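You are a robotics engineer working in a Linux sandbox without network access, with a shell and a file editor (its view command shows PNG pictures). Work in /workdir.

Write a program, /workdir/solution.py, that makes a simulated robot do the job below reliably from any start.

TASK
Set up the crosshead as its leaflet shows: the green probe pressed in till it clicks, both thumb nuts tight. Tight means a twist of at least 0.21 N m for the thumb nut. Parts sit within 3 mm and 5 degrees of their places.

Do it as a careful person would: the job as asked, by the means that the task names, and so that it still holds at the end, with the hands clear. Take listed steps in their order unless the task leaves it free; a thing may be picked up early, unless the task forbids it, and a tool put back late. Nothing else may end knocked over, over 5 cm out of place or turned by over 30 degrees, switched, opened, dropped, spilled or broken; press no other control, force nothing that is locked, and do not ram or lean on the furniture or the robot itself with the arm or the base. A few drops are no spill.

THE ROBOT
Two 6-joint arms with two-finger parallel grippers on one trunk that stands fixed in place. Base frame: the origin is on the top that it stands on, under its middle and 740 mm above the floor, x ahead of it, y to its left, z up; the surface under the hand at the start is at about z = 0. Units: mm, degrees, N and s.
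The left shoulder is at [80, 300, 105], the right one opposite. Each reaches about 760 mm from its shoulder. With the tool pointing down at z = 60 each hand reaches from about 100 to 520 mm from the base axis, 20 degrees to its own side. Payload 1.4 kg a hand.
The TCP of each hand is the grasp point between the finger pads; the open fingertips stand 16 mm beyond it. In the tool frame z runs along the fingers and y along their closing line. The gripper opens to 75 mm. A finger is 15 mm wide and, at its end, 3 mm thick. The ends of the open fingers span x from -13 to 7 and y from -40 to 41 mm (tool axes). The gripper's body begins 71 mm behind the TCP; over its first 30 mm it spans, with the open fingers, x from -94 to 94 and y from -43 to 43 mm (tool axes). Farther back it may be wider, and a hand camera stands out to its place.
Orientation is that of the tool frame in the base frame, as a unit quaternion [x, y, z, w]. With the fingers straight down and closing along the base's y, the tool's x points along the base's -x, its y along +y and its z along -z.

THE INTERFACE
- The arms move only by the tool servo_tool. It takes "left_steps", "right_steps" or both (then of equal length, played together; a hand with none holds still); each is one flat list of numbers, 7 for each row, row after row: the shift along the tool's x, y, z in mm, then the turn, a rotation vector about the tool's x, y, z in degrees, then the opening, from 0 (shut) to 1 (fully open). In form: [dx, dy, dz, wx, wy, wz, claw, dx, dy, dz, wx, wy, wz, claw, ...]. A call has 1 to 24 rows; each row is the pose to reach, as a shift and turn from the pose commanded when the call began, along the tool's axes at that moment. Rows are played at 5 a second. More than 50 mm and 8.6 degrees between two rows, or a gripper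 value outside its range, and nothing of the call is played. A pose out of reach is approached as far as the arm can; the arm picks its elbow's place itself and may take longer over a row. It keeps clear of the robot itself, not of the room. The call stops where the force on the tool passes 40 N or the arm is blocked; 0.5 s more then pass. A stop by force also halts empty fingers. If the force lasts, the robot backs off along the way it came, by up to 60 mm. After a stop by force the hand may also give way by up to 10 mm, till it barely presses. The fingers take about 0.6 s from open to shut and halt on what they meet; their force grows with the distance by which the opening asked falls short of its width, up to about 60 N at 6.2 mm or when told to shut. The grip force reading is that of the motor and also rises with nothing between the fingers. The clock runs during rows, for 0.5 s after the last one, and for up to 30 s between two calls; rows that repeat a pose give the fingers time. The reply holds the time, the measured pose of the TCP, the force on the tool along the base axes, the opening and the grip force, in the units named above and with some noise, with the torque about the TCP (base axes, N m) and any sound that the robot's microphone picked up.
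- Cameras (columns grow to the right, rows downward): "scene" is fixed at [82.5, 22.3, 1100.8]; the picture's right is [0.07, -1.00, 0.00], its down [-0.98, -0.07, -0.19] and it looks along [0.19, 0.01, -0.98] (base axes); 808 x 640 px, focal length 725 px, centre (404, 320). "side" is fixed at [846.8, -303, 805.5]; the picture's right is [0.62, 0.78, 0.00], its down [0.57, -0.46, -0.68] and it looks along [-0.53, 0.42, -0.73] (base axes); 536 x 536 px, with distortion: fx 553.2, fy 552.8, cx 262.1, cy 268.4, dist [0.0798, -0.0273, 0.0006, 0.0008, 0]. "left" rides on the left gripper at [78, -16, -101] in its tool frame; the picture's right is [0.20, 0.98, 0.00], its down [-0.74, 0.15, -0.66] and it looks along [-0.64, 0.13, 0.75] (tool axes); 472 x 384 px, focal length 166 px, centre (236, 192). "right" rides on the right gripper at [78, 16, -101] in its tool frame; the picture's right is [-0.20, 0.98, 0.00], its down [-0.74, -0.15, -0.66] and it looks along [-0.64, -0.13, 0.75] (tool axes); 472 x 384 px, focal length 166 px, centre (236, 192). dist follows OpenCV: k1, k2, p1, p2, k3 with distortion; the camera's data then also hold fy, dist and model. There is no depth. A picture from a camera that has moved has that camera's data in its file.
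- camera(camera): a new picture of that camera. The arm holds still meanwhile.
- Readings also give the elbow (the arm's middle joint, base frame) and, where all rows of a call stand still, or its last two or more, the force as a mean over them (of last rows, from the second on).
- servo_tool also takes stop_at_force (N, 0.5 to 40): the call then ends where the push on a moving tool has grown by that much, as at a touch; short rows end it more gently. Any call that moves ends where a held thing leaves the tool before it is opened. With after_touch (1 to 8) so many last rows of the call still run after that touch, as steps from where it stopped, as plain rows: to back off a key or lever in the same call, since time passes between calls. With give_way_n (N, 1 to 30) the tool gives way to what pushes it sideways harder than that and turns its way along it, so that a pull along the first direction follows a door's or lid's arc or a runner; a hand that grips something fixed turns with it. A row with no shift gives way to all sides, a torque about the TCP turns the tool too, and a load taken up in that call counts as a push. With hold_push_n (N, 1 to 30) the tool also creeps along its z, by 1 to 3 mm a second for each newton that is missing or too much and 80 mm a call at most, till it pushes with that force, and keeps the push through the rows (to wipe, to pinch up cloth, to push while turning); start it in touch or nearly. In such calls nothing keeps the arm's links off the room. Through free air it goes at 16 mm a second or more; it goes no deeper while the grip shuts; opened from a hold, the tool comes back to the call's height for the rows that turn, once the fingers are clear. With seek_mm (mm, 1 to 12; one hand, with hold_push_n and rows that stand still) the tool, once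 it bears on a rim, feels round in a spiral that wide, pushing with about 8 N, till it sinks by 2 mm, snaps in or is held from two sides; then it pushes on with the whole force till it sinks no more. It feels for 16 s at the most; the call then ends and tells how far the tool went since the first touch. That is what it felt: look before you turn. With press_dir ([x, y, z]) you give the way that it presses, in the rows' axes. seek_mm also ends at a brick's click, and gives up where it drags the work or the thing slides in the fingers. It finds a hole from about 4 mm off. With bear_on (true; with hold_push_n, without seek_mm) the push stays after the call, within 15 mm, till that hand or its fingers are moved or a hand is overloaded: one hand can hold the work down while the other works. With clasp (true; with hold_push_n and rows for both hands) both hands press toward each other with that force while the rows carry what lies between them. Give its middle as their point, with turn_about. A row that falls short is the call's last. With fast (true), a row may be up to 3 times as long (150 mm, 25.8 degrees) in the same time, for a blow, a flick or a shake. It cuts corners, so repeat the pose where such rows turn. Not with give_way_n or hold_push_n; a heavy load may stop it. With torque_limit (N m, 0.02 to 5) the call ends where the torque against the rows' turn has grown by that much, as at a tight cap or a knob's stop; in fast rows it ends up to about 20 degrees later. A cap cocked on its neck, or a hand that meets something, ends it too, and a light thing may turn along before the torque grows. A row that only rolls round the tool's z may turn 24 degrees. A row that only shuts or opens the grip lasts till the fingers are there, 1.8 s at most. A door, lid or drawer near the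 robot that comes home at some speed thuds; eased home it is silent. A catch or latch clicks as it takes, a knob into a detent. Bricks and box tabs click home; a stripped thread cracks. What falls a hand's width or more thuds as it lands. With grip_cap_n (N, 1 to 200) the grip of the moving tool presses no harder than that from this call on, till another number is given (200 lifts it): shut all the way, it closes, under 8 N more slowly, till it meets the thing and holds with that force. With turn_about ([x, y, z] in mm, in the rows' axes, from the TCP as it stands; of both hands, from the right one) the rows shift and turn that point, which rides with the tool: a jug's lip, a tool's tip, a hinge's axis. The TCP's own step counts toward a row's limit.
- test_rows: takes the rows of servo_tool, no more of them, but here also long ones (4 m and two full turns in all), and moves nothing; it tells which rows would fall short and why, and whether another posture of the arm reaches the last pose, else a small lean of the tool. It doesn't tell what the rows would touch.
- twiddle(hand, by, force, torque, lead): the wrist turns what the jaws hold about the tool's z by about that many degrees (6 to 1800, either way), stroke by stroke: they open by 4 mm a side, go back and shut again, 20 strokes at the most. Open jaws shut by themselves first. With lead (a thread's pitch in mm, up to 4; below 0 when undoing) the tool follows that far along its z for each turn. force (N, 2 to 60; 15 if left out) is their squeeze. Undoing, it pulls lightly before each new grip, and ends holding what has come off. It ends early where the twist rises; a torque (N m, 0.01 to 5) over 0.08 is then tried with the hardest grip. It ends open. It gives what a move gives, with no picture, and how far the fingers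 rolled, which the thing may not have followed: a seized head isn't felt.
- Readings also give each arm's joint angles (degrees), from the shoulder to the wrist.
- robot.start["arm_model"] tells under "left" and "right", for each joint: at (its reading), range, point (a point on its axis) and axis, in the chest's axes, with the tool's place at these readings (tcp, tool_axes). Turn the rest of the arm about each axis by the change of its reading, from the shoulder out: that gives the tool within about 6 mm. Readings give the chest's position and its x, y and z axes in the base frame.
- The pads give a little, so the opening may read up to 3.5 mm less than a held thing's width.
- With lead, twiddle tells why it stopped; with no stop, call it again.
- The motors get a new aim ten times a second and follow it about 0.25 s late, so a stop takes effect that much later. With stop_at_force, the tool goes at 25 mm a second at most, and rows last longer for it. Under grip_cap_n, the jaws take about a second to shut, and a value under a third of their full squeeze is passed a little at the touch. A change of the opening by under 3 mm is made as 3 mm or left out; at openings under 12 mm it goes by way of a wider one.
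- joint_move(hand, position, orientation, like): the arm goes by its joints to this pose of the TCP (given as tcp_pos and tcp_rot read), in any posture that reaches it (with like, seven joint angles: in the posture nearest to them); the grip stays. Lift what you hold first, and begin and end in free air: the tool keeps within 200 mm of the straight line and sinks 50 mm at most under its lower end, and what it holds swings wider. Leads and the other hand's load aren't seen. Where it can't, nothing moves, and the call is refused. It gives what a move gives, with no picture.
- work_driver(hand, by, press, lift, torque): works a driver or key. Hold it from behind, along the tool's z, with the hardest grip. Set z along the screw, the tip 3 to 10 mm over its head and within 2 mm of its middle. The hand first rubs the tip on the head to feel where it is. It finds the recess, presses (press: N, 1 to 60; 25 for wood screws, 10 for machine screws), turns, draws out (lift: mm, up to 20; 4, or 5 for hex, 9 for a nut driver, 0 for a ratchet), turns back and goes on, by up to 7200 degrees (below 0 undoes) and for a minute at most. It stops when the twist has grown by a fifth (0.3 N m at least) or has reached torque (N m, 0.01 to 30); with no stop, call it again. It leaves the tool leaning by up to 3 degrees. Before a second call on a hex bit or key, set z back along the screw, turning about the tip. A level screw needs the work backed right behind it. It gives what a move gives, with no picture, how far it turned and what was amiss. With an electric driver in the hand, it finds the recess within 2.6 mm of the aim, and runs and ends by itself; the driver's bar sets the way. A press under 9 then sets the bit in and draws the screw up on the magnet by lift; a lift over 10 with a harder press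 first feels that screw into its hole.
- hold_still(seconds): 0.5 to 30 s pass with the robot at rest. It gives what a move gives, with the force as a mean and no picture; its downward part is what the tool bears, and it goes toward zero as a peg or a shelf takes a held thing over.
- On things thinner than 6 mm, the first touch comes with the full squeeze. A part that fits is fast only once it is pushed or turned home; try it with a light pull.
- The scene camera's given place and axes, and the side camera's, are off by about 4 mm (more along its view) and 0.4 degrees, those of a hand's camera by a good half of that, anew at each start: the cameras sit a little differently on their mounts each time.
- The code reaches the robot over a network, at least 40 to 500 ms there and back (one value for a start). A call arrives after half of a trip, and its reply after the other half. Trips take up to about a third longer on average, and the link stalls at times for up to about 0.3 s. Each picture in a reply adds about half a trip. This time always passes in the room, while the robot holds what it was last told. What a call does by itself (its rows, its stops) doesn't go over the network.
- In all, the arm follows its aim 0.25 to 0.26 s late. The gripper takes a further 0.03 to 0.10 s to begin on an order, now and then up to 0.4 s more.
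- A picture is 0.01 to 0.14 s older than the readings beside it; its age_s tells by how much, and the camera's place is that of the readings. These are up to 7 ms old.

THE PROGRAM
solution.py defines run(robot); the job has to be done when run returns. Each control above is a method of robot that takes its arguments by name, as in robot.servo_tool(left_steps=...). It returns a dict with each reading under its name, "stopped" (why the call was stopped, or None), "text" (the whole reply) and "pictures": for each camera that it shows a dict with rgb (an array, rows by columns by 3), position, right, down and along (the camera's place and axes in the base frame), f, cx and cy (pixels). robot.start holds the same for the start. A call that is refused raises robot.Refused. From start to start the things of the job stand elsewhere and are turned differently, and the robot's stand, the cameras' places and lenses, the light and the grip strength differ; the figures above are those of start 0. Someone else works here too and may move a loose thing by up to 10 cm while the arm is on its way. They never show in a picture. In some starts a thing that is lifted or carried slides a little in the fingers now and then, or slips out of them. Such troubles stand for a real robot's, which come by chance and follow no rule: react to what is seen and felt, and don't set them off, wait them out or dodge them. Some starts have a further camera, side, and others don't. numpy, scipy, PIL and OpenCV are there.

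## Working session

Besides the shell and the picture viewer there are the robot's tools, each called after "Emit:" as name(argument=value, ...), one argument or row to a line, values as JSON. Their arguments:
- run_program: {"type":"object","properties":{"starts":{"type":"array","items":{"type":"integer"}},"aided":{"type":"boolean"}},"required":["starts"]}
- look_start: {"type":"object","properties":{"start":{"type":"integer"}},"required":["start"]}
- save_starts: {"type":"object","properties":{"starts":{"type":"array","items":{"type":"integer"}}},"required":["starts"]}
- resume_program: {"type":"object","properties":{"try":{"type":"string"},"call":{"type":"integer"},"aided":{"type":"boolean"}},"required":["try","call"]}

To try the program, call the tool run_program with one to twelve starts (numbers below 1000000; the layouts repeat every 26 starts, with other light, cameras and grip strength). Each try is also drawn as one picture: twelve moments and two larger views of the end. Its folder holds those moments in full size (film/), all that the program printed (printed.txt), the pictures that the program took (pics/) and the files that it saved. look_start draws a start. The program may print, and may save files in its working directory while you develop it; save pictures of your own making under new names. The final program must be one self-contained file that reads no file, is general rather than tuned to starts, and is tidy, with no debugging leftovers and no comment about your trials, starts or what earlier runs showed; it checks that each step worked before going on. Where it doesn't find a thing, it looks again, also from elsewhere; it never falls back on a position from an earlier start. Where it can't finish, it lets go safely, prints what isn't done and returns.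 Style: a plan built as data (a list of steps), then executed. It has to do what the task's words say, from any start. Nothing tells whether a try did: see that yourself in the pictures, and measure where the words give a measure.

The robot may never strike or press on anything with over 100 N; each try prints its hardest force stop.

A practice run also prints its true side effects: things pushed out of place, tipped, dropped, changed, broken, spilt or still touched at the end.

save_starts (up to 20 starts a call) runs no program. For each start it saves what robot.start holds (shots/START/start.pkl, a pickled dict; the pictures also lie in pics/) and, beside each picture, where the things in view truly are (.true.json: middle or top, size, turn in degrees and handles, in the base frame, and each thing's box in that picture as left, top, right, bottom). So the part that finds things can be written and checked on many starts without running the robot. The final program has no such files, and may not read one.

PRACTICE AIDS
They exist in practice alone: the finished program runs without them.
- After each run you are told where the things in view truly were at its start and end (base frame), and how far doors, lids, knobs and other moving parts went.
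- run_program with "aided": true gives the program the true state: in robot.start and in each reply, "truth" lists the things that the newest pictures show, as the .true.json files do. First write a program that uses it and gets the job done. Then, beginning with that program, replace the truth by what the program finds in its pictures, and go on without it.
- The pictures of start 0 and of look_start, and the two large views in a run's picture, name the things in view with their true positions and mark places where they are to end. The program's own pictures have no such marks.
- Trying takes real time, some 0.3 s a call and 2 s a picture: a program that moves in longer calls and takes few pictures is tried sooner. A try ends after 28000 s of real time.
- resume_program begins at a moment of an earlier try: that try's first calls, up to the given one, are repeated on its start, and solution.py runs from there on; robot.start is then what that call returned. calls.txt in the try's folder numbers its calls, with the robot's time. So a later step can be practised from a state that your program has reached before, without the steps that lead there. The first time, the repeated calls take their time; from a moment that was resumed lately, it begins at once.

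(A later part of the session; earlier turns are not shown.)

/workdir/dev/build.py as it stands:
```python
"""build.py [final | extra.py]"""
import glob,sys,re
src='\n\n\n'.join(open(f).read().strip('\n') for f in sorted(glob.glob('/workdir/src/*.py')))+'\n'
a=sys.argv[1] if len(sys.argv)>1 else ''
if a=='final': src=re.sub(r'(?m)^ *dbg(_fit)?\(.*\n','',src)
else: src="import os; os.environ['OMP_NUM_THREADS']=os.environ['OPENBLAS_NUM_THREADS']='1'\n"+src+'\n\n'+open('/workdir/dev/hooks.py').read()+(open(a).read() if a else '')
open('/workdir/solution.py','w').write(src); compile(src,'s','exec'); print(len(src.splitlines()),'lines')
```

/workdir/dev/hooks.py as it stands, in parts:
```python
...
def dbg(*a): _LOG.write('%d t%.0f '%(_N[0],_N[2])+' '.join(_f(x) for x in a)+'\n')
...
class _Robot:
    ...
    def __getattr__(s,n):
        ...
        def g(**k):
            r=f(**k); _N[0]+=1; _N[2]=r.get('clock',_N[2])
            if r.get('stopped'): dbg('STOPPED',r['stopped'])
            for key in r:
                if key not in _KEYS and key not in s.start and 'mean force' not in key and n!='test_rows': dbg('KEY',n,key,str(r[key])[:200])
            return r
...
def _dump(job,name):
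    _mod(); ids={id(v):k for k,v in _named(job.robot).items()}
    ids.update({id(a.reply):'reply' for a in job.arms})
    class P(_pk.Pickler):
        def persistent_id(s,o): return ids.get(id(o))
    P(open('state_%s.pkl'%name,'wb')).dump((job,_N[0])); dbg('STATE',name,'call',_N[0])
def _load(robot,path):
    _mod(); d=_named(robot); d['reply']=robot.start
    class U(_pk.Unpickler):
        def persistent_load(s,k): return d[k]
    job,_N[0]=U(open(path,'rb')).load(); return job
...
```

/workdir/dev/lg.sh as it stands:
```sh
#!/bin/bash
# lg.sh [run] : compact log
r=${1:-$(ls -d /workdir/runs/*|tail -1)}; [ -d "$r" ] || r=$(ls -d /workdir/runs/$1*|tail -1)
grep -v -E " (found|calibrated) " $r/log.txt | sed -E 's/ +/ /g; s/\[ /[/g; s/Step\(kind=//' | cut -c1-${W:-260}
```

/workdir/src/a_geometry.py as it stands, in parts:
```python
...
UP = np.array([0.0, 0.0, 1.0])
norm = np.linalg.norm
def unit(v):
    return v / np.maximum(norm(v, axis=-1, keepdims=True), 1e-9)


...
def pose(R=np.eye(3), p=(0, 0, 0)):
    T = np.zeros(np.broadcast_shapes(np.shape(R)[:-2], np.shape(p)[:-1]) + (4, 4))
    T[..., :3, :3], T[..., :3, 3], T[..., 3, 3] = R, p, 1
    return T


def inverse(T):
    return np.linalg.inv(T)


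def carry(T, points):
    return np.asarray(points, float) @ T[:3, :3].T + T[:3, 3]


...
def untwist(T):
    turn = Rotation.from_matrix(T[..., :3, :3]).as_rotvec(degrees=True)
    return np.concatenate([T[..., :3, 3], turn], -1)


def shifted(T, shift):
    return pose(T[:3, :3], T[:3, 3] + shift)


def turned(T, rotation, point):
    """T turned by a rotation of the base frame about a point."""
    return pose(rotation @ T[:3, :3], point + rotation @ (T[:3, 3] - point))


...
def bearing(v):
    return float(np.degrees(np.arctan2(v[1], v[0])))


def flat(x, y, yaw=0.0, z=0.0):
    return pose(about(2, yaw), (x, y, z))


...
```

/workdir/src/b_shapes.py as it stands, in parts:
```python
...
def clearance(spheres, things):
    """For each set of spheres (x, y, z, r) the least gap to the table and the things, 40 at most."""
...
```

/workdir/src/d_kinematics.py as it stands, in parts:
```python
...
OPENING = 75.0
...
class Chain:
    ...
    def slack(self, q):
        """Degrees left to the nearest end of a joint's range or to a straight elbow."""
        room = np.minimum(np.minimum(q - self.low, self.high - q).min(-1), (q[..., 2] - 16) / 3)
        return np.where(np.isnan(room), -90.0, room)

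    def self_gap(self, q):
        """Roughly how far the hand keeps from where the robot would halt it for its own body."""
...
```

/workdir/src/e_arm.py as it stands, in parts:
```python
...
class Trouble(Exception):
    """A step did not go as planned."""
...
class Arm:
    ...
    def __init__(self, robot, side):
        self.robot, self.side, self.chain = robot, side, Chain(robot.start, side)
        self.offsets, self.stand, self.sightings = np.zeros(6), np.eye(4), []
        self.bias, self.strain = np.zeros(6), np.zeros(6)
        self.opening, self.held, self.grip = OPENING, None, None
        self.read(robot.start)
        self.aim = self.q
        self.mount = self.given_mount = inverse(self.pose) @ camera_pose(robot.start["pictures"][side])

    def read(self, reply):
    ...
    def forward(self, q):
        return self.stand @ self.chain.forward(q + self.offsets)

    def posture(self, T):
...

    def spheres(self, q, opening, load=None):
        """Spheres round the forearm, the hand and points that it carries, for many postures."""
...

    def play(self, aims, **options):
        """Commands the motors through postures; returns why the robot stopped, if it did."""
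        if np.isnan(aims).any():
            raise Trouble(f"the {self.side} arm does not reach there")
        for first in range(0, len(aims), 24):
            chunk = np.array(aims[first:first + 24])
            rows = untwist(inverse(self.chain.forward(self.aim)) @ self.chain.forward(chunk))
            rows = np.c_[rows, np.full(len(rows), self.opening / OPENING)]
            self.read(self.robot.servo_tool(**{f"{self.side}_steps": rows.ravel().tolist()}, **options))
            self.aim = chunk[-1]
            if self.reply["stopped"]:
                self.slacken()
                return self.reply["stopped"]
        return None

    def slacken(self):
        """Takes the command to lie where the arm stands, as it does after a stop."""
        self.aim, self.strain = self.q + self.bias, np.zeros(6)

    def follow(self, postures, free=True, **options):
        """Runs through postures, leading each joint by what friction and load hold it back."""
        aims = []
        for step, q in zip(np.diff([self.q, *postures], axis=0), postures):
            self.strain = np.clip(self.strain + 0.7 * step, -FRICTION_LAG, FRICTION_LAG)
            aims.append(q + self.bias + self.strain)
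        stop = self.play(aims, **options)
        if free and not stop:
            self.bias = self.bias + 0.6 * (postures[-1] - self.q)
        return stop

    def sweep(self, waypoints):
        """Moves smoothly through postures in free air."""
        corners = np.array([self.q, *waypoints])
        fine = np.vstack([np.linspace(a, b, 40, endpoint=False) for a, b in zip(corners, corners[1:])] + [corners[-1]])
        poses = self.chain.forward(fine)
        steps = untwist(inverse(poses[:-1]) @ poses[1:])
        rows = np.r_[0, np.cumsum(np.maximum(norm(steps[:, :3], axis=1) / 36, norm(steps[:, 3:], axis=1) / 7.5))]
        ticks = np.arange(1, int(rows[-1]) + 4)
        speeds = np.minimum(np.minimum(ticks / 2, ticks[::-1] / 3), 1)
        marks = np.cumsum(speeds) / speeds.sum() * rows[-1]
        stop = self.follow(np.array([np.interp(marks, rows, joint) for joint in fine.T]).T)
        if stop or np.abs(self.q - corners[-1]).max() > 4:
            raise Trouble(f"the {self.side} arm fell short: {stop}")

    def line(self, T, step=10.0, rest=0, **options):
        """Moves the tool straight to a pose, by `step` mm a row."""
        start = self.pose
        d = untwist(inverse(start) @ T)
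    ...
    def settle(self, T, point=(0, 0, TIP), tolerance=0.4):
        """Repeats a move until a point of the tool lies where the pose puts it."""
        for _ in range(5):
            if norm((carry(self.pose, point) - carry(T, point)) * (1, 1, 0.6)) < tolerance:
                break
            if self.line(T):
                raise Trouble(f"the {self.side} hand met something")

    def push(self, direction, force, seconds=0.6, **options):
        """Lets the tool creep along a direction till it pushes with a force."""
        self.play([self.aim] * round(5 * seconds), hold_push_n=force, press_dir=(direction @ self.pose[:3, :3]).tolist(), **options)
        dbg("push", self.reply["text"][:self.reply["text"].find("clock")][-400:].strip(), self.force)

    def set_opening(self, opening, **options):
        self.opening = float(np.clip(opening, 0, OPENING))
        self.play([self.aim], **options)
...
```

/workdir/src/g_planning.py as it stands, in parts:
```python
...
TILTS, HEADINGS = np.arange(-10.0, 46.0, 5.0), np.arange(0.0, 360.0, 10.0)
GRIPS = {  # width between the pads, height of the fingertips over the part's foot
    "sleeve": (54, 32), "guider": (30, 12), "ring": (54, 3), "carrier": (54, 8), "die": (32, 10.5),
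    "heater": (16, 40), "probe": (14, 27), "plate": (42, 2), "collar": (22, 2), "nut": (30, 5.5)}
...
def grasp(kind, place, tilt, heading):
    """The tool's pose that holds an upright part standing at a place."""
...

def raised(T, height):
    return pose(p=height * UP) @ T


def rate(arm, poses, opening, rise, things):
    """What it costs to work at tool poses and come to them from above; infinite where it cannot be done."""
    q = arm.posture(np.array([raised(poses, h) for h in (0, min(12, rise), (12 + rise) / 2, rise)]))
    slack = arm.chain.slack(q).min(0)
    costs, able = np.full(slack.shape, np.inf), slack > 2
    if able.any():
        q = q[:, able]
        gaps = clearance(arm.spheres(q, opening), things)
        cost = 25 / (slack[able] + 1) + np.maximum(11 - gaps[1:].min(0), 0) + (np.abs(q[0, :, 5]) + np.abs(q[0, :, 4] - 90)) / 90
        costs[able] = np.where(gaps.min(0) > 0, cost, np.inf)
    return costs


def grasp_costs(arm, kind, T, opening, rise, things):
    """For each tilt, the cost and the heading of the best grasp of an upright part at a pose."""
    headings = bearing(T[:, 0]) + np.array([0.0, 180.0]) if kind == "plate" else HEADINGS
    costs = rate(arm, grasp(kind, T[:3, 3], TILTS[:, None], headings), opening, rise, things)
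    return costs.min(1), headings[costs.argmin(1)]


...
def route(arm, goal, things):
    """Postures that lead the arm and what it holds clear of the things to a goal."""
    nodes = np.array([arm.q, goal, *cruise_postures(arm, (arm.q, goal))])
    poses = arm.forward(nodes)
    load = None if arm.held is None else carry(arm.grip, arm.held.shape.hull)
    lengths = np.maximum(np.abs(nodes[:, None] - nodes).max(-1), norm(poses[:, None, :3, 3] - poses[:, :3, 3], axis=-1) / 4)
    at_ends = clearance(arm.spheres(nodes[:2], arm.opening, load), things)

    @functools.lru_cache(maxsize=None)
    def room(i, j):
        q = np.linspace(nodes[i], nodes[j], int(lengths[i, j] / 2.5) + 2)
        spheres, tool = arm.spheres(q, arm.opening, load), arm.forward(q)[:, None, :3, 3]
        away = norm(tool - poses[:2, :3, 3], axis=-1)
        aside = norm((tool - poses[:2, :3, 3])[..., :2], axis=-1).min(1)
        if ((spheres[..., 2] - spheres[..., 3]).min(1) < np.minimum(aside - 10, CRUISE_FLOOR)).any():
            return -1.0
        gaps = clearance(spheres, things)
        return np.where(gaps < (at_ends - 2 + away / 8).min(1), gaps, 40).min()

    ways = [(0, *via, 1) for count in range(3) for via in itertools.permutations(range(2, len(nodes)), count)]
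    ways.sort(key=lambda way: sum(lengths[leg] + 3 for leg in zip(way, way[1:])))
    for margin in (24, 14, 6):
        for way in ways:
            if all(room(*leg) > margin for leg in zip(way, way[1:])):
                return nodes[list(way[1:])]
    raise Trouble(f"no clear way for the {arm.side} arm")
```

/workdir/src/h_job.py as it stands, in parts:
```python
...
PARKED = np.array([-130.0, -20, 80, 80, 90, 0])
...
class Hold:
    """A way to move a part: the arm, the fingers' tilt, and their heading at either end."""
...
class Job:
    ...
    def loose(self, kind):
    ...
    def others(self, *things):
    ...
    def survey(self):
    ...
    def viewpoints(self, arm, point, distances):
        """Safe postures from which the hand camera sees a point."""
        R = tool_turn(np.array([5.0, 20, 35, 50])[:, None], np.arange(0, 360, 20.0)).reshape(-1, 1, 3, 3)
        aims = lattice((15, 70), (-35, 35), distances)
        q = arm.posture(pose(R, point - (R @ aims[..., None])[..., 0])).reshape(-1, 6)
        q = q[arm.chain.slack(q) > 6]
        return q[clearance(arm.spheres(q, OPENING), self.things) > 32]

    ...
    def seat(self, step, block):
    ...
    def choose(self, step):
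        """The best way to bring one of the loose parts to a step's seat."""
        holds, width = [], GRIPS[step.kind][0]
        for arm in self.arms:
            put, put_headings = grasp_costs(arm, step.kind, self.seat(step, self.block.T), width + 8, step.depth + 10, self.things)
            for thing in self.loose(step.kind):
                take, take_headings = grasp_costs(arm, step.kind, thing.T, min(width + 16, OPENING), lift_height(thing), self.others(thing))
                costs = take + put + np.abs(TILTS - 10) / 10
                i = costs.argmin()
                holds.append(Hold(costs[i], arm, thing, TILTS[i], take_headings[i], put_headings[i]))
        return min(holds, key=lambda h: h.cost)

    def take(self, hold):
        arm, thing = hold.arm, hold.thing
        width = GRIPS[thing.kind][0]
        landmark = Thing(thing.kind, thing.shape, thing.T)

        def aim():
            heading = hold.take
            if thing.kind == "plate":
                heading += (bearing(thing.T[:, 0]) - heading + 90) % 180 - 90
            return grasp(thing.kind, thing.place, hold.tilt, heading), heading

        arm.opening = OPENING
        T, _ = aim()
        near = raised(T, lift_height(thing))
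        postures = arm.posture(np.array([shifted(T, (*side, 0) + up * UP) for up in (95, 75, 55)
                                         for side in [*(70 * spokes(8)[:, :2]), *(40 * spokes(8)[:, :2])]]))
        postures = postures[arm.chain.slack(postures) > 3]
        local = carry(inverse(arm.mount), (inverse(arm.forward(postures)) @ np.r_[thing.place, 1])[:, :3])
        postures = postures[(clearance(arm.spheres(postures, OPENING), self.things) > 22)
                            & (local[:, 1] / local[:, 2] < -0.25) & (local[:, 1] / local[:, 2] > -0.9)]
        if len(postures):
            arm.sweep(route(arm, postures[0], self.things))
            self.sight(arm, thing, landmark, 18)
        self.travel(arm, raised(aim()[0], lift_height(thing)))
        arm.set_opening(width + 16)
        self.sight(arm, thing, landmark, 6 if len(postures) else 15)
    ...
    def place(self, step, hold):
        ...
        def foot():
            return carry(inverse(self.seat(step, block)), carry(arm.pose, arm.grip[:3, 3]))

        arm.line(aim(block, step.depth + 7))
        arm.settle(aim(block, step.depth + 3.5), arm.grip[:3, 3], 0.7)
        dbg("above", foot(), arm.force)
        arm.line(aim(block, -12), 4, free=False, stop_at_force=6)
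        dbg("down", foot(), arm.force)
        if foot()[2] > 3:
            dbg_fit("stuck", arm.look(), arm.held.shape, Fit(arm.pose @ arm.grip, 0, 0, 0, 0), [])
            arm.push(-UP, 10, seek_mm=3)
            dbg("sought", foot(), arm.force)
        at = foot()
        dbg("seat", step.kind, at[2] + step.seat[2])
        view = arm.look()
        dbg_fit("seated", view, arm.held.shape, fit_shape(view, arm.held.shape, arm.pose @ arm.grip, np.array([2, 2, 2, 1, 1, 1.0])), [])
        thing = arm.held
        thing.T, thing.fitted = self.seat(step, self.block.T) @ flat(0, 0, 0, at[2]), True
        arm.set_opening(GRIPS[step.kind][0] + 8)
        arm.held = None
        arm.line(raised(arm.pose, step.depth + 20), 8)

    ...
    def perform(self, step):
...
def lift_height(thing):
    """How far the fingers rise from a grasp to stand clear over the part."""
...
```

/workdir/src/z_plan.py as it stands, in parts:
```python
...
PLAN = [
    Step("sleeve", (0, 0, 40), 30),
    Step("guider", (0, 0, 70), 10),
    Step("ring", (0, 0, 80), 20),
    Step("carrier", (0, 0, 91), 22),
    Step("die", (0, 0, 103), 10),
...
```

```bash
cd /workdir; python - <<'E'
p='src/e_arm.py'; s=open(p).read()
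s=s.replace('''    def play(self, aims, **options):
        """Commands the motors through postures; returns why the robot stopped, if it did."""
        if np.isnan(aims).any():
            raise Trouble(f"the {self.side} arm does not reach there")
        for first in range(0, len(aims), 24):
            chunk = np.array(aims[first:first + 24])
            rows = untwist(inverse(self.chain.forward(self.aim)) @ self.chain.forward(chunk))
            rows = np.c_[rows, np.full(len(rows), self.opening / OPENING)]
            self.read(self.robot.servo_tool(**{f"{self.side}_steps": rows.ravel().tolist()}, **options))
''','''    def rows(self, aims):
        rows = untwist(inverse(self.chain.forward(self.aim)) @ self.chain.forward(aims))
        return {f"{self.side}_steps": np.c_[rows, np.full(len(rows), self.opening / OPENING)].ravel().tolist()}

    def reaches(self, T):
        """Whether the robot lets the hand come down to a pose, with a little to spare."""
        inward = unit((self.chain.base - T[:3, 3]) * (1, 1, 0))
        q = self.posture(np.array([raised(T, 50), raised(T, 25), T, shifted(T, 4 * (inward - UP))])) + self.bias
        if self.chain.self_gap(q).min() > 35:
            return True
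        aims = np.vstack([np.linspace(self.aim, q[0], 12)[1:-1], q])
        return not np.isnan(aims).any() and "fall short" not in self.robot.test_rows(**self.rows(aims))["text"]

    def play(self, aims, **options):
        """Commands the motors through postures; returns why the robot stopped, if it did."""
        if np.isnan(aims).any():
            raise Trouble(f"the {self.side} arm does not reach there")
        for first in range(0, len(aims), 24):
            chunk = np.array(aims[first:first + 24])
            self.read(self.robot.servo_tool(**self.rows(chunk), **options))
''')
s=s.replace('''            self.bias = self.bias + 0.6 * (postures[-1] - self.q)
''','''            self.bias = np.clip(self.bias + 0.6 * (postures[-1] - self.q), -2, 2)
''')
s=s.replace('''        if stop or np.abs(self.q - corners[-1]).max() > 4:
            raise''','''        if stop or np.abs(self.q - corners[-1]).max() > 4:
            self.slacken()
            raise''')
s=s.replace('''        for _ in range(5):
            if norm((carry(self.pose, point) - carry(T, point)) * (1, 1, 0.6)) < tolerance:
                break
            if self.line(T):
                raise Trouble(f"the {self.side} hand met something")
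''','''        bias = self.bias
        for tries_left in range(5, -1, -1):
            miss = norm((carry(self.pose, point) - carry(T, point)) * (1, 1, 0.6))
            if miss < tolerance * (1 if tries_left else 3):
                return
            if not tries_left or self.line(T):
                break
        self.bias = bias
        self.slacken()
        raise Trouble(f"the {self.side} hand was held back")
''')
s=s.replace('''self.force)

    def set_opening''','''self.force)
        self.slacken()

    def set_opening''')
open(p,'w').write(s)

p='src/g_planning.py'; s=open(p).read()
s=s.replace('''def raised(T, height):
    return pose(p=height * UP) @ T


''','')
s=s.replace('''        costs[able] = np.where(gaps.min(0) > 0, cost, np.inf)
''','''        own = arm.chain.self_gap(q).min(0)
        costs[able] = np.where((gaps.min(0) > 0) & (own > -25), cost + np.maximum(25 - own, 0) / 4, np.inf)
''')
s=s.replace('''    """For each tilt, the cost and the heading of the best grasp of an upright part at a pose."""
    headings = bearing(T[:, 0]) + np.array([0.0, 180.0]) if kind == "plate" else HEADINGS
    costs = rate(arm, grasp(kind, T[:3, 3], TILTS[:, None], headings), opening, rise, things)
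    return costs.min(1), headings[costs.argmin(1)]
''','''    """The headings with which to hold an upright part at a pose, and their costs for each tilt."""
    headings = bearing(T[:, 0]) + np.array([0.0, 180.0]) if kind == "plate" else HEADINGS
    return headings, rate(arm, grasp(kind, T[:3, 3], TILTS[:, None], headings), opening, rise, things)
''')
s=s.replace('''    at_ends = clearance(arm.spheres(nodes[:2], arm.opening, load), things)
''','''    at_ends = np.minimum(clearance(arm.spheres(nodes[:2], arm.opening, load), things), arm.chain.self_gap(nodes[:2]))
''')
s=s.replace('''        gaps = clearance(spheres, things)
        return np.where''','''        gaps = np.minimum(clearance(spheres, things), arm.chain.self_gap(q))
        return np.where''')
open(p,'w').write(s)
p='src/a_geometry.py'; s=open(p).read()
s=s.replace('''def turned(T''','''def raised(T, height):
    return pose(p=height * UP) @ T


def turned(T''')
open(p,'w').write(s)

p='src/h_job.py'; s=open(p).read()
a=s.index('        holds, width = [], GRIPS'); b=s.index('    def take(self')
s=s[:a]+'''        width, seat, options = GRIPS[step.kind][0], self.seat(step, self.block.T), []
        for arm in self.arms:
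            put = grasp_costs(arm, step.kind, seat, width + 8, step.depth + 10, self.things)
            for thing in self.loose(step.kind):
                take = grasp_costs(arm, step.kind, thing.T, min(width + 16, OPENING), lift_height(thing), self.others(thing))
                options.append((arm, thing, take, put))
        for _ in range(60):
            totals = np.array([take[1].min(1) + put[1].min(1) + np.abs(TILTS - 10) / 10 for _, _, take, put in options])
            k, i = np.unravel_index(totals.argmin(), totals.shape)
            if np.isinf(totals[k, i]):
                break
            arm, thing, take, put = options[k]
            chosen = []
            for (headings, costs), T in ((take, thing.T), (put, seat)):
                j = costs[i].argmin()
                if arm.reaches(grasp(step.kind, T[:3, 3], TILTS[i], headings[j])):
                    chosen.append(headings[j])
                else:
                    costs[i, j] = np.inf
            if len(chosen) == 2:
                return Hold(totals[k, i], arm, thing, TILTS[i], *chosen)
        raise Trouble(f"no way to take the {step.kind}")

'''+s[b:]
s=s.replace('''        q = q[arm.chain.slack(q) > 6]
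''','''        q = q[(arm.chain.slack(q) > 6) & (arm.chain.self_gap(q) > 25)]
''')
s=s.replace('''        postures = postures[arm.chain.slack(postures) > 3]
''','''        postures = postures[(arm.chain.slack(postures) > 3) & (arm.chain.self_gap(postures) > 25)]
''')
s=s.replace('''            dbg("sought", foot(), arm.force)
''','''            dbg("sought", foot(), arm.force)
        if step.finish == "press":
            for force in (12, 20, 30):
                arm.push(-UP, force, 2)
                dbg("pressed", foot(), arm.force)
''')
s=s.replace("        if foot()[2] > 3:\n","        if foot()[2] > step.depth - 4:\n")
open(p,'w').write(s)
p='src/z_plan.py'; s=open(p).read()
s=s.replace("(0, 0, 70), 10","(0, 0, 68.5), 11.5").replace("(0, 0, 91), 22","(0, 0, 90), 22")
open(p,'w').write(s)
E
cat > dev/e1.py <<'E'
def devrun(robot):
    job=Job(robot); job.survey()
    for step in PLAN: job.perform(step)
    _dump(job,'end')
E
python dev/build.py dev/e1.py
```

```text
1358 lines
```

Emit:
run_program(
  starts=[0],
)

```text
start 0: the program ran to its end; ended at 154 s after 115 calls; force stops 0; side effects: none; picture: runs/015_start0/film.png
truly, at the start (base frame, mm): flow sleeve middle [339.0, 306.0, 20.0], turned -126.0 degrees; brass guider middle [468.0, 252.0, 22.0], turned -176.0 degrees; melt ring middle [242.0, 438.0, 8.0], turned 2.0 degrees; die carrier middle [524.0, 328.0, 11.0], turned 9.0 degrees; nosed die middle [230.0, 236.0, 13.0], turned -85.0 degrees; clamp plate middle [245.0, -90.0, 5.0], turned -106.0 degrees; thrust collar middle [448.0, 147.0, 5.0], turned 154.0 degrees; thrust collar middle [282.0, -207.0, 5.0], turned 37.0 degrees; cartridge heater middle [552.0, 87.0, 29.0], turned -161.0 degrees; cartridge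 heater middle [210.0, 9.0, 29.0], turned -168.0 degrees; cartridge heater middle [421.0, 26.0, 29.0], turned 98.0 degrees; cartridge heater middle [430.0, -316.0, 29.0], turned 170.0 degrees; thumb nut middle [325.0, -144.0, 7.0], turned 171.0 degrees; thumb nut middle [146.0, 137.0, 7.0], turned -137.0 degrees; heat probe middle [470.0, -5.0, 45.0], turned -90.0 degrees; die polish tin middle [680.0, -405.0, 18.0], turned -42.0 degrees
truly, at the end (base frame, mm): flow sleeve middle [325.0, 125.0, 60.0], turned 155.0 degrees; brass guider middle [325.0, 125.0, 90.0], turned 104.0 degrees; melt ring middle [325.0, 125.0, 88.0], turned -109.0 degrees; die carrier middle [325.0, 125.0, 101.0], turned -50.0 degrees; nosed die middle [230.0, 236.0, 13.0], turned -85.0 degrees; clamp plate middle [245.0, -90.0, 5.0], turned -106.0 degrees; thrust collar middle [448.0, 147.0, 5.0], turned 154.0 degrees; thrust collar middle [282.0, -207.0, 5.0], turned 37.0 degrees; cartridge heater middle [552.0, 87.0, 29.0], turned -161.0 degrees; cartridge heater middle [210.0, 9.0, 29.0], turned -168.0 degrees; cartridge heater middle [421.0, 26.0, 29.0], turned 98.0 degrees; cartridge heater middle [430.0, -316.0, 29.0], turned 170.0 degrees; thumb nut middle [325.0, -144.0, 7.0], turned 171.0 degrees; thumb nut middle [146.0, 137.0, 7.0], turned -137.0 degrees; heat probe middle [470.0, -5.0, 45.0], turned -90.0 degrees
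lution.py", line 1247, in refind
    self.park(arm)
    ~~~~~~~~~^^^^^
  File "solution.py", line 1008, in park
    arm.sweep([*route(arm, folded, self.others(arm.held)), parked])
    ~~~~~~~~~^^^^^^^^^^^^^^^^^^^^^^^^^^^^^^^^^^^^^^^^^^^^^^^^^^^^^^
  File "solution.py", line 655, in sweep
    raise Trouble(f"the {self.side} arm fell short: {stop}")
<run_path>.Trouble: the left arm fell short: None
```

```bash
cd /workdir; dev/lg.sh | grep -v -E "locate|sighted" | tail -120
```

```text
57 t84 KEY servo_tool left joints allow a turn about the tool's z of [60.0, -180.0]
57 t84 STATE 2 call 57
58 t84 hold 'ring', seat=(0, 0, 80), depth=20, finish='') left 2.37 10.00 40.00 290.00
59 t89 KEY servo_tool left joints allow a turn about the tool's z of [130.0, -110.0]
60 t89 KEY camera taken 
61 t91 KEY servo_tool left joints allow a turn about the tool's z of [120.0, -130.0]
62 t92 KEY servo_tool left joints allow a turn about the tool's z of [120.0, -130.0]
63 t92 KEY camera taken 
64 t93 KEY servo_tool left joints allow a turn about the tool's z of [120.0, -120.0]
65 t94 KEY servo_tool left joints allow a turn about the tool's z of [120.0, -120.0]
66 t95 KEY servo_tool left joints allow a turn about the tool's z of [120.0, -120.0]
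67 t96 KEY servo_tool left joints allow a turn about the tool's z of [120.0, -130.0]
68 t96 KEY servo_tool left joints allow a turn about the tool's z of [120.0, -120.0]
69 t97 KEY servo_tool left joints allow a turn about the tool's z of [120.0, -120.0]
70 t98 KEY servo_tool left joints allow a turn about the tool's z of [120.0, -130.0]
71 t99 KEY servo_tool left joints allow a turn about the tool's z of [120.0, -130.0]
72 t100 KEY servo_tool left joints allow a turn about the tool's z of [120.0, -120.0]
73 t100 KEY servo_tool left joints allow a turn about the tool's z of [120.0, -120.0]
74 t101 KEY servo_tool left joints allow a turn about the tool's z of [120.0, -120.0]
74 t101 at grasp [0.02 1.66 0.43 -0.58 -0.07 0.1 ] [-1.5 0.8 -0.1]
75 t103 KEY servo_tool left joints allow a turn about the tool's z of [120.0, -120.0]
75 t103 shut 52.80 60.20 [-0.15 0.61 0.53 -0.11 0.07 -0.03] [-0.54 -0.04 -0.39]
76 t104 KEY servo_tool left joints allow a turn about the tool's z of [130.0, -120.0]
77 t104 KEY camera taken 
77 t104 #23 grip ring agree 0.86 n 135 [0.27 0.19 0.14 -0.02 -0.51 0. ]
78 t109 KEY servo_tool left joints allow a turn about the tool's z of [80.0, -160.0]
79 t109 KEY camera taken 
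79 t109 #26 grip ring agree 0.77 n 139 [-0.15 0.18 0.03 0.04 -0.1 0. ]
80 t110 KEY servo_tool left joints allow a turn about the tool's z of [80.0, -160.0]
81 t111 KEY servo_tool left joints allow a turn about the tool's z of [80.0, -160.0]
82 t112 KEY servo_tool left joints allow a turn about the tool's z of [80.0, -160.0]
83 t112 KEY servo_tool left joints allow a turn about the tool's z of [80.0, -160.0]
84 t113 KEY servo_tool left joints allow a turn about the tool's z of [80.0, -160.0]
85 t114 KEY servo_tool left joints allow a turn about the tool's z of [80.0, -160.0]
85 t114 above [0.17 -0.02 23.74] [0.4 0.8 -1.9]
86 t116 STOPPED stopped in row 8 (left hand): the force on the tool changed by as much as was asked; the commanded pose now lies on the row's line, as far along as the tool got
86 t116 KEY servo_tool left joints allow a turn about the tool's z of [80.0, -160.0]
86 t116 KEY servo_tool stopped in row 8 (left hand) the force on the tool changed by as much as was asked; the commanded pose now lies on the row's line, as far along as the tool got
86 t116 down [0.76 -0.46 0.45] [2.3 -1.7 1.2]
86 t116 seat ring 80.45
87 t116 KEY camera taken 
87 t116 #27 seated agree 0.59 n 137 [0.8 -0.29 -0.7 0.09 -0.35 0. ]
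88 t117 KEY servo_tool left joints allow a turn about the tool's z of [80.0, -160.0]
89 t119 KEY servo_tool left joints allow a turn about the tool's z of [80.0, -160.0]
89 t119 STATE 3 call 89
89 t119 hold 'carrier', seat=(0, 0, 90), depth=22, finish='') left 3.41 15.00 0.00 300.00
90 t123 KEY servo_tool left joints allow a turn about the tool's z of [100.0, -130.0]
91 t123 KEY camera taken 
92 t124 KEY servo_tool left joints allow a turn about the tool's z of [110.0, -120.0]
93 t126 KEY servo_tool left joints allow a turn about the tool's z of [110.0, -120.0]
94 t126 KEY camera taken 
95 t126 KEY servo_tool left joints allow a turn about the tool's z of [110.0, -120.0]
96 t127 KEY servo_tool left joints allow a turn about the tool's z of [110.0, -120.0]
97 t128 KEY servo_tool left joints allow a turn about the tool's z of [110.0, -120.0]
98 t129 KEY servo_tool left joints allow a turn about the tool's z of [110.0, -120.0]
98 t129 at grasp [-0.61 0.19 -0.31 0.15 0.02 -0.04] [-2.2 -0.1 0.3]
99 t130 KEY servo_tool left joints allow a turn about the tool's z of [110.0, -120.0]
99 t130 shut 52.80 59.80 [1.27 -0.39 3.33 0.19 0.1 0.09] [0.14 -0.06 0.3 ]
100 t132 KEY servo_tool left joints allow a turn about the tool's z of [110.0, -120.0]
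101 t132 KEY camera taken 
101 t132 #30 grip carrier agree 0.71 n 121 [0.21 0.38 0.24 0.06 -0.39 -0. ]
102 t137 KEY servo_tool left joints allow a turn about the tool's z of [90.0, -150.0]
103 t137 KEY camera taken 
103 t137 #33 grip carrier agree 0.63 n 119 [0.28 -0.26 -0.29 0.05 -0.23 -0. ]
104 t138 KEY servo_tool left joints allow a turn about the tool's z of [90.0, -150.0]
105 t139 KEY servo_tool left joints allow a turn about the tool's z of [90.0, -150.0]
106 t139 KEY servo_tool left joints allow a turn about the tool's z of [90.0, -150.0]
107 t140 KEY servo_tool left joints allow a turn about the tool's z of [90.0, -150.0]
108 t141 KEY servo_tool left joints allow a turn about the tool's z of [90.0, -150.0]
109 t142 KEY servo_tool left joints allow a turn about the tool's z of [90.0, -150.0]
109 t142 above [-0.21 -0.25 23.05] [0.6 0. -1.1]
110 t144 STOPPED stopped in row 7 (left hand): the force on the tool changed by as much as was asked; the commanded pose now lies on the row's line, as far along as the tool got
110 t144 KEY servo_tool left joints allow a turn about the tool's z of [90.0, -150.0]
110 t144 KEY servo_tool stopped in row 7 (left hand) the force on the tool changed by as much as was asked; the commanded pose now lies on the row's line, as far along as the tool got
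110 t144 down [-0.01 -0.29 2.93] [-3.5 2.7 -1.2]
110 t144 seat carrier 92.93
111 t144 KEY camera taken 
111 t144 #34 seated agree 0.59 n 122 [-0.3 -0.01 0.04 -0.04 -0.04 -0. ]
112 t145 KEY servo_tool left joints allow a turn about the tool's z of [90.0, -150.0]
113 t147 KEY servo_tool left joints allow a turn about the tool's z of [90.0, -150.0]
113 t147 STATE 4 call 113
113 t147 TROUBLE no way to take the die
114 t152 KEY servo_tool left joints allow a turn about the tool's z of [130.0, -130.0]
115 t154 KEY servo_tool left joints allow a turn about the tool's z of [130.0, -60.0]
115 t154 Traceback (most recent call last):
 File "solution.py", line 1254, in perform
 return self.attempt(step)
 ~~~~~~~~~~~~^^^^^^
 File "solution.py", line 1262, in attempt
 hold = self.choose(step)
 File "solution.py", line 1160, in choose
 raise Trouble(f"no way to take the {step.kind}")
<run_path>.Trouble: no way to take the die

During handling of the above exception, another exception occurred:

Traceback (most recent call last):
 File "solution.py", line 1352, in run
 try: globals().get('devrun',_run)(_Robot(robot))
 ~~~~~~~~~~~~~~~~~~~~~~~~~~~~^^^^^^^^^^^^^^^
 File "solution.py", line 1357, in devrun
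 for step in PLAN: job.perform(step)
 ~~~~~~~~~~~^^^^^^
 File "solution.py", line 1348, in _perf
 _dump(job,PLAN.index(step)); return _perform(job,step)
 ~~~~~~~~^^^^^^^^^^
 File "solution.py", line 1259, in perform
 self.refind()
 ~~~~~~~~~~~^^
 File "solution.py", line 1247, in refind
 self.park(arm)
 ~~~~~~~~~^^^^^
 File "solution.py", line 1008, in park
 arm.sweep([*route(arm, folded, self.others(arm.held)), parked])
 ~~~~~~~~~^^^^^^^^^^^^^^^^^^^^^^^^^^^^^^^^^^^^^^^^^^^^^^^^^^^^^^
 File "solution.py", line 655, in sweep
 raise Trouble(f"the {self.side} arm fell short: {stop}")
<run_path>.Trouble: the left arm fell short: None

115 t154 END real 137
```

```bash
cd /workdir; sed -i "s/and 'mean force' not in key and n!='test_rows'/and not any(w in key for w in ('mean force','joints allow','taken','stopped in')) and n!='test_rows'/" dev/hooks.py
cat > dev/e2.py <<'E'
def devrun(robot):
    job=_load(robot,'/workdir/runs/015_start0/state_4.pkl'); arm=job.arms[0]
    folded=np.r_[arm.q[0],PARKED[1:]]
    dbg('q',arm.q,'aim',arm.aim,'bias',arm.bias)
    way=[*route(arm,folded,job.things),PARKED]; dbg(np.array(way))
    old=arm.read
    def read(r): old(r); dbg(arm.q,r['text'][:500])
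    arm.read=read
    arm.sweep(way)
E
python dev/build.py dev/e2.py
```

```text
1363 lines
```

Emit:
resume_program(
  try="015_start0",
  call=113,
)

```text
start 0: the program ran to its end; ended at 154 s after 2 calls; force stops 0; side effects: none; picture: runs/016_start0/film.png
truly, at the start (base frame, mm): flow sleeve middle [339.0, 306.0, 20.0], turned -126.0 degrees; brass guider middle [468.0, 252.0, 22.0], turned -176.0 degrees; melt ring middle [242.0, 438.0, 8.0], turned 2.0 degrees; die carrier middle [524.0, 328.0, 11.0], turned 9.0 degrees; nosed die middle [230.0, 236.0, 13.0], turned -85.0 degrees; clamp plate middle [245.0, -90.0, 5.0], turned -106.0 degrees; thrust collar middle [448.0, 147.0, 5.0], turned 154.0 degrees; thrust collar middle [282.0, -207.0, 5.0], turned 37.0 degrees; cartridge heater middle [552.0, 87.0, 29.0], turned -161.0 degrees; cartridge heater middle [210.0, 9.0, 29.0], turned -168.0 degrees; cartridge heater middle [421.0, 26.0, 29.0], turned 98.0 degrees; cartridge heater middle [430.0, -316.0, 29.0], turned 170.0 degrees; thumb nut middle [325.0, -144.0, 7.0], turned 171.0 degrees; thumb nut middle [146.0, 137.0, 7.0], turned -137.0 degrees; heat probe middle [470.0, -5.0, 45.0], turned -90.0 degrees; die polish tin middle [680.0, -405.0, 18.0], turned -42.0 degrees
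truly, at the end (base frame, mm): flow sleeve middle [325.0, 125.0, 60.0], turned 155.0 degrees; brass guider middle [325.0, 125.0, 90.0], turned 104.0 degrees; melt ring middle [325.0, 125.0, 88.0], turned -109.0 degrees; die carrier middle [325.0, 125.0, 101.0], turned -50.0 degrees; nosed die middle [230.0, 236.0, 13.0], turned -85.0 degrees; clamp plate middle [245.0, -90.0, 5.0], turned -106.0 degrees; thrust collar middle [448.0, 147.0, 5.0], turned 154.0 degrees; thrust collar middle [282.0, -207.0, 5.0], turned 37.0 degrees; cartridge heater middle [552.0, 87.0, 29.0], turned -161.0 degrees; cartridge heater middle [210.0, 9.0, 29.0], turned -168.0 degrees; cartridge heater middle [421.0, 26.0, 29.0], turned 98.0 degrees; cartridge heater middle [430.0, -316.0, 29.0], turned 170.0 degrees; thumb nut middle [325.0, -144.0, 7.0], turned 171.0 degrees; thumb nut middle [146.0, 137.0, 7.0], turned -137.0 degrees; heat probe middle [470.0, -5.0, 45.0], turned -90.0 degrees
t recent call last):
  File "solution.py", line 1352, in run
    try: globals().get('devrun',_run)(_Robot(robot))
         ~~~~~~~~~~~~~~~~~~~~~~~~~~~~^^^^^^^^^^^^^^^
  File "solution.py", line 1363, in devrun
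    arm.sweep(way)
    ~~~~~~~~~^^^^^
  File "solution.py", line 655, in sweep
    raise Trouble(f"the {self.side} arm fell short: {stop}")
<run_path>.Trouble: the left arm fell short: None
```

```bash
cd /workdir; W=900 dev/lg.sh | tail -60
```

```text
113 t0 q [33.95 5.43 91.09 68. 83.88 -27.92] aim [33.52 3.97 88.82 69.21 83.55 -27.73] bias [-0.37 -1.8 -1.8 0.53 -0.28 0.21]
113 t0 [[33.95 -20. 80. 80. 90. 0. ]
 [-130. -20. 80. 80. 90. 0. ]]
114 t152 [-96.45 -23.68 78.21 80.09 93.97 1.95] clock: 151.9
left_tcp_pos: [25.5, 516.1, 337.9]
left_tcp_rot: [0.707, -0.592, -0.305, -0.238]
left_contact_force: [1.6, 0.8, 0.4]
left_wrist_torque: [-0.05, -0.01, 0.09]
left_width: 61.8
left_finger_force: 0.0
left_joint angles: [-96.5, -23.7, 0.0, 78.2, 80.1, 94.0, 1.9]
left_elbow: [69.9, 213.9, 347.0]
right_tcp_pos: [-88.2, -477.0, 315.2]
right_tcp_rot: [0.85, 0.4, -0.31, 0.144]
right_contact_force: [-0.2, 0.1, -0.4]
right_wrist_torque: [-0.01, 0.04, 0.02]
right_width: 75.0
right_finger_force:
115 t154 [-127.9 -24.08 77.96 80.06 91.69 1.39] clock: 153.5
left_tcp_pos: [-76.5, 469.1, 340.5]
left_tcp_rot: [0.834, -0.389, -0.355, -0.164]
left_contact_force: [-0.3, 0.5, 0.4]
left_wrist_torque: [0.0, 0.03, -0.05]
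left_width: 61.8
left_finger_force: 0.1
left_joint angles: [-127.9, -24.1, 0.0, 78.0, 80.1, 91.7, 1.4]
left_elbow: [114.1, 231.0, 346.0]
right_tcp_pos: [-88.2, -477.0, 315.2]
right_tcp_rot: [0.85, 0.4, -0.31, 0.144]
right_contact_force: [0.2, -0.2, 0.2]
right_wrist_torque: [0.01, 0.0, -0.01]
right_width: 75.0
right_finger_force:
115 t154 Traceback (most recent call last):
 File "solution.py", line 1352, in run
 try: globals().get('devrun',_run)(_Robot(robot))
 ~~~~~~~~~~~~~~~~~~~~~~~~~~~~^^^^^^^^^^^^^^^
 File "solution.py", line 1363, in devrun
 arm.sweep(way)
 ~~~~~~~~~^^^^^
 File "solution.py", line 655, in sweep
 raise Trouble(f"the {self.side} arm fell short: {stop}")
<run_path>.Trouble: the left arm fell short: None

115 t154 END real 111
```

```bash
cd /workdir; python - <<'E'
p='src/e_arm.py'; s=open(p).read()
s=s.replace('''        self.aim, self.strain = self.q + self.bias, np.zeros(6)

''','''        self.aim, self.strain, self.guessing = self.q + self.bias, np.zeros(6), True

    def anchor(self):
        """Makes the command known again, by a move in joint space that goes nowhere."""
        self.slacken()
        T = self.chain.forward(self.aim)
        dbg("anchor", self.q, self.bias)
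        try:
            self.read(self.robot.joint_move(hand=self.side, position=T[:3, 3].tolist(), like=np.insert(self.aim, 2, 0).tolist(),
                                            orientation=Rotation.from_matrix(T[:3, :3]).as_quat().tolist()))
            self.guessing = False
        except self.robot.Refused as e:
            dbg("refused", e)
        dbg("anchored", self.q, self.reply["text"][:100])

''')
s=s.replace("        self.aim = self.q\n","        self.aim, self.guessing = self.q, False\n")
s=s.replace("        if free and not stop:\n","        if free and not stop and not self.guessing:\n")
s=s.replace('''        corners = np.array([self.q, *waypoints])
''','''        if self.guessing:
            self.anchor()
        corners = np.array([self.q, *waypoints])
''')
s=s.replace('''        if stop or np.abs(self.q - corners[-1]).max() > 4:
''','''        dbg("swept", self.side, self.q, self.aim - self.q, self.pose[:3, 3] - self.forward(corners[-1])[:3, 3], self.held is not None)
        if stop or np.abs(self.q - corners[-1]).max() > 4:
''')
open(p,'w').write(s)
p='src/h_job.py'; s=open(p).read()
s=s.replace("self.seat(step, self.block.T) @ flat(0, 0, 0, at[2]), True","self.seat(step, self.block.T), True")
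s=s.replace('''        at = foot()
''','''        elif foot()[2] > 1.5:
            arm.push(-UP, 6)
            dbg("pushed", foot(), arm.force)
        at = foot()
''')
open(p,'w').write(s)
E
python dev/build.py dev/e1.py
```

```text
1377 lines
```

Emit:
run_program(
  starts=[0],
)

```text
start 0: the program ran to its end; ended at 635 s after 422 calls; force stops 1, the hardest at 40 N; side effects: none; picture: runs/017_start0/film.png
truly, at the start (base frame, mm): flow sleeve middle [339.0, 306.0, 20.0], turned -126.0 degrees; brass guider middle [468.0, 252.0, 22.0], turned -176.0 degrees; melt ring middle [242.0, 438.0, 8.0], turned 2.0 degrees; die carrier middle [524.0, 328.0, 11.0], turned 9.0 degrees; nosed die middle [230.0, 236.0, 13.0], turned -85.0 degrees; clamp plate middle [245.0, -90.0, 5.0], turned -106.0 degrees; thrust collar middle [448.0, 147.0, 5.0], turned 154.0 degrees; thrust collar middle [282.0, -207.0, 5.0], turned 37.0 degrees; cartridge heater middle [552.0, 87.0, 29.0], turned -161.0 degrees; cartridge heater middle [210.0, 9.0, 29.0], turned -168.0 degrees; cartridge heater middle [421.0, 26.0, 29.0], turned 98.0 degrees; cartridge heater middle [430.0, -316.0, 29.0], turned 170.0 degrees; thumb nut middle [325.0, -144.0, 7.0], turned 171.0 degrees; thumb nut middle [146.0, 137.0, 7.0], turned -137.0 degrees; heat probe middle [470.0, -5.0, 45.0], turned -90.0 degrees; die polish tin middle [680.0, -405.0, 18.0], turned -42.0 degrees
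truly, at the end (base frame, mm): flow sleeve middle [325.0, 125.0, 60.0], turned 128.0 degrees; brass guider middle [326.0, 125.0, 90.0], turned 103.0 degrees; melt ring middle [326.0, 125.0, 88.0], turned -109.0 degrees; die carrier middle [326.0, 126.0, 101.0], turned -52.0 degrees; nosed die middle [326.0, 126.0, 117.0], turned -166.0 degrees; clamp plate middle [325.0, 126.0, 126.0], turned -91.0 degrees; thrust collar middle [324.0, 83.0, 136.0], turned 173.0 degrees; thrust collar middle [325.0, 167.0, 136.0], turned 80.0 degrees; cartridge heater middle [285.0, 165.0, 61.0], turned -150.0 degrees; cartridge heater middle [428.0, 174.0, 7.0], turned 137.0 degrees; cartridge heater middle [365.0, 85.0, 61.0], turned 87.0 degrees; cartridge heater middle [219.0, 52.0, 7.0], turned -44.0 degrees; thumb nut middle [325.0, 83.0, 154.0], turned -154.0 degrees; thumb nut middle [325.0, 167.0, 154.0], turned -141.0 degrees; heat probe middle [284.0, 124.0, 86.0], turned -94.0 degrees; crosshead leaflet middle [679.0, 125.0, 133.0], turned -90.0 degrees
```

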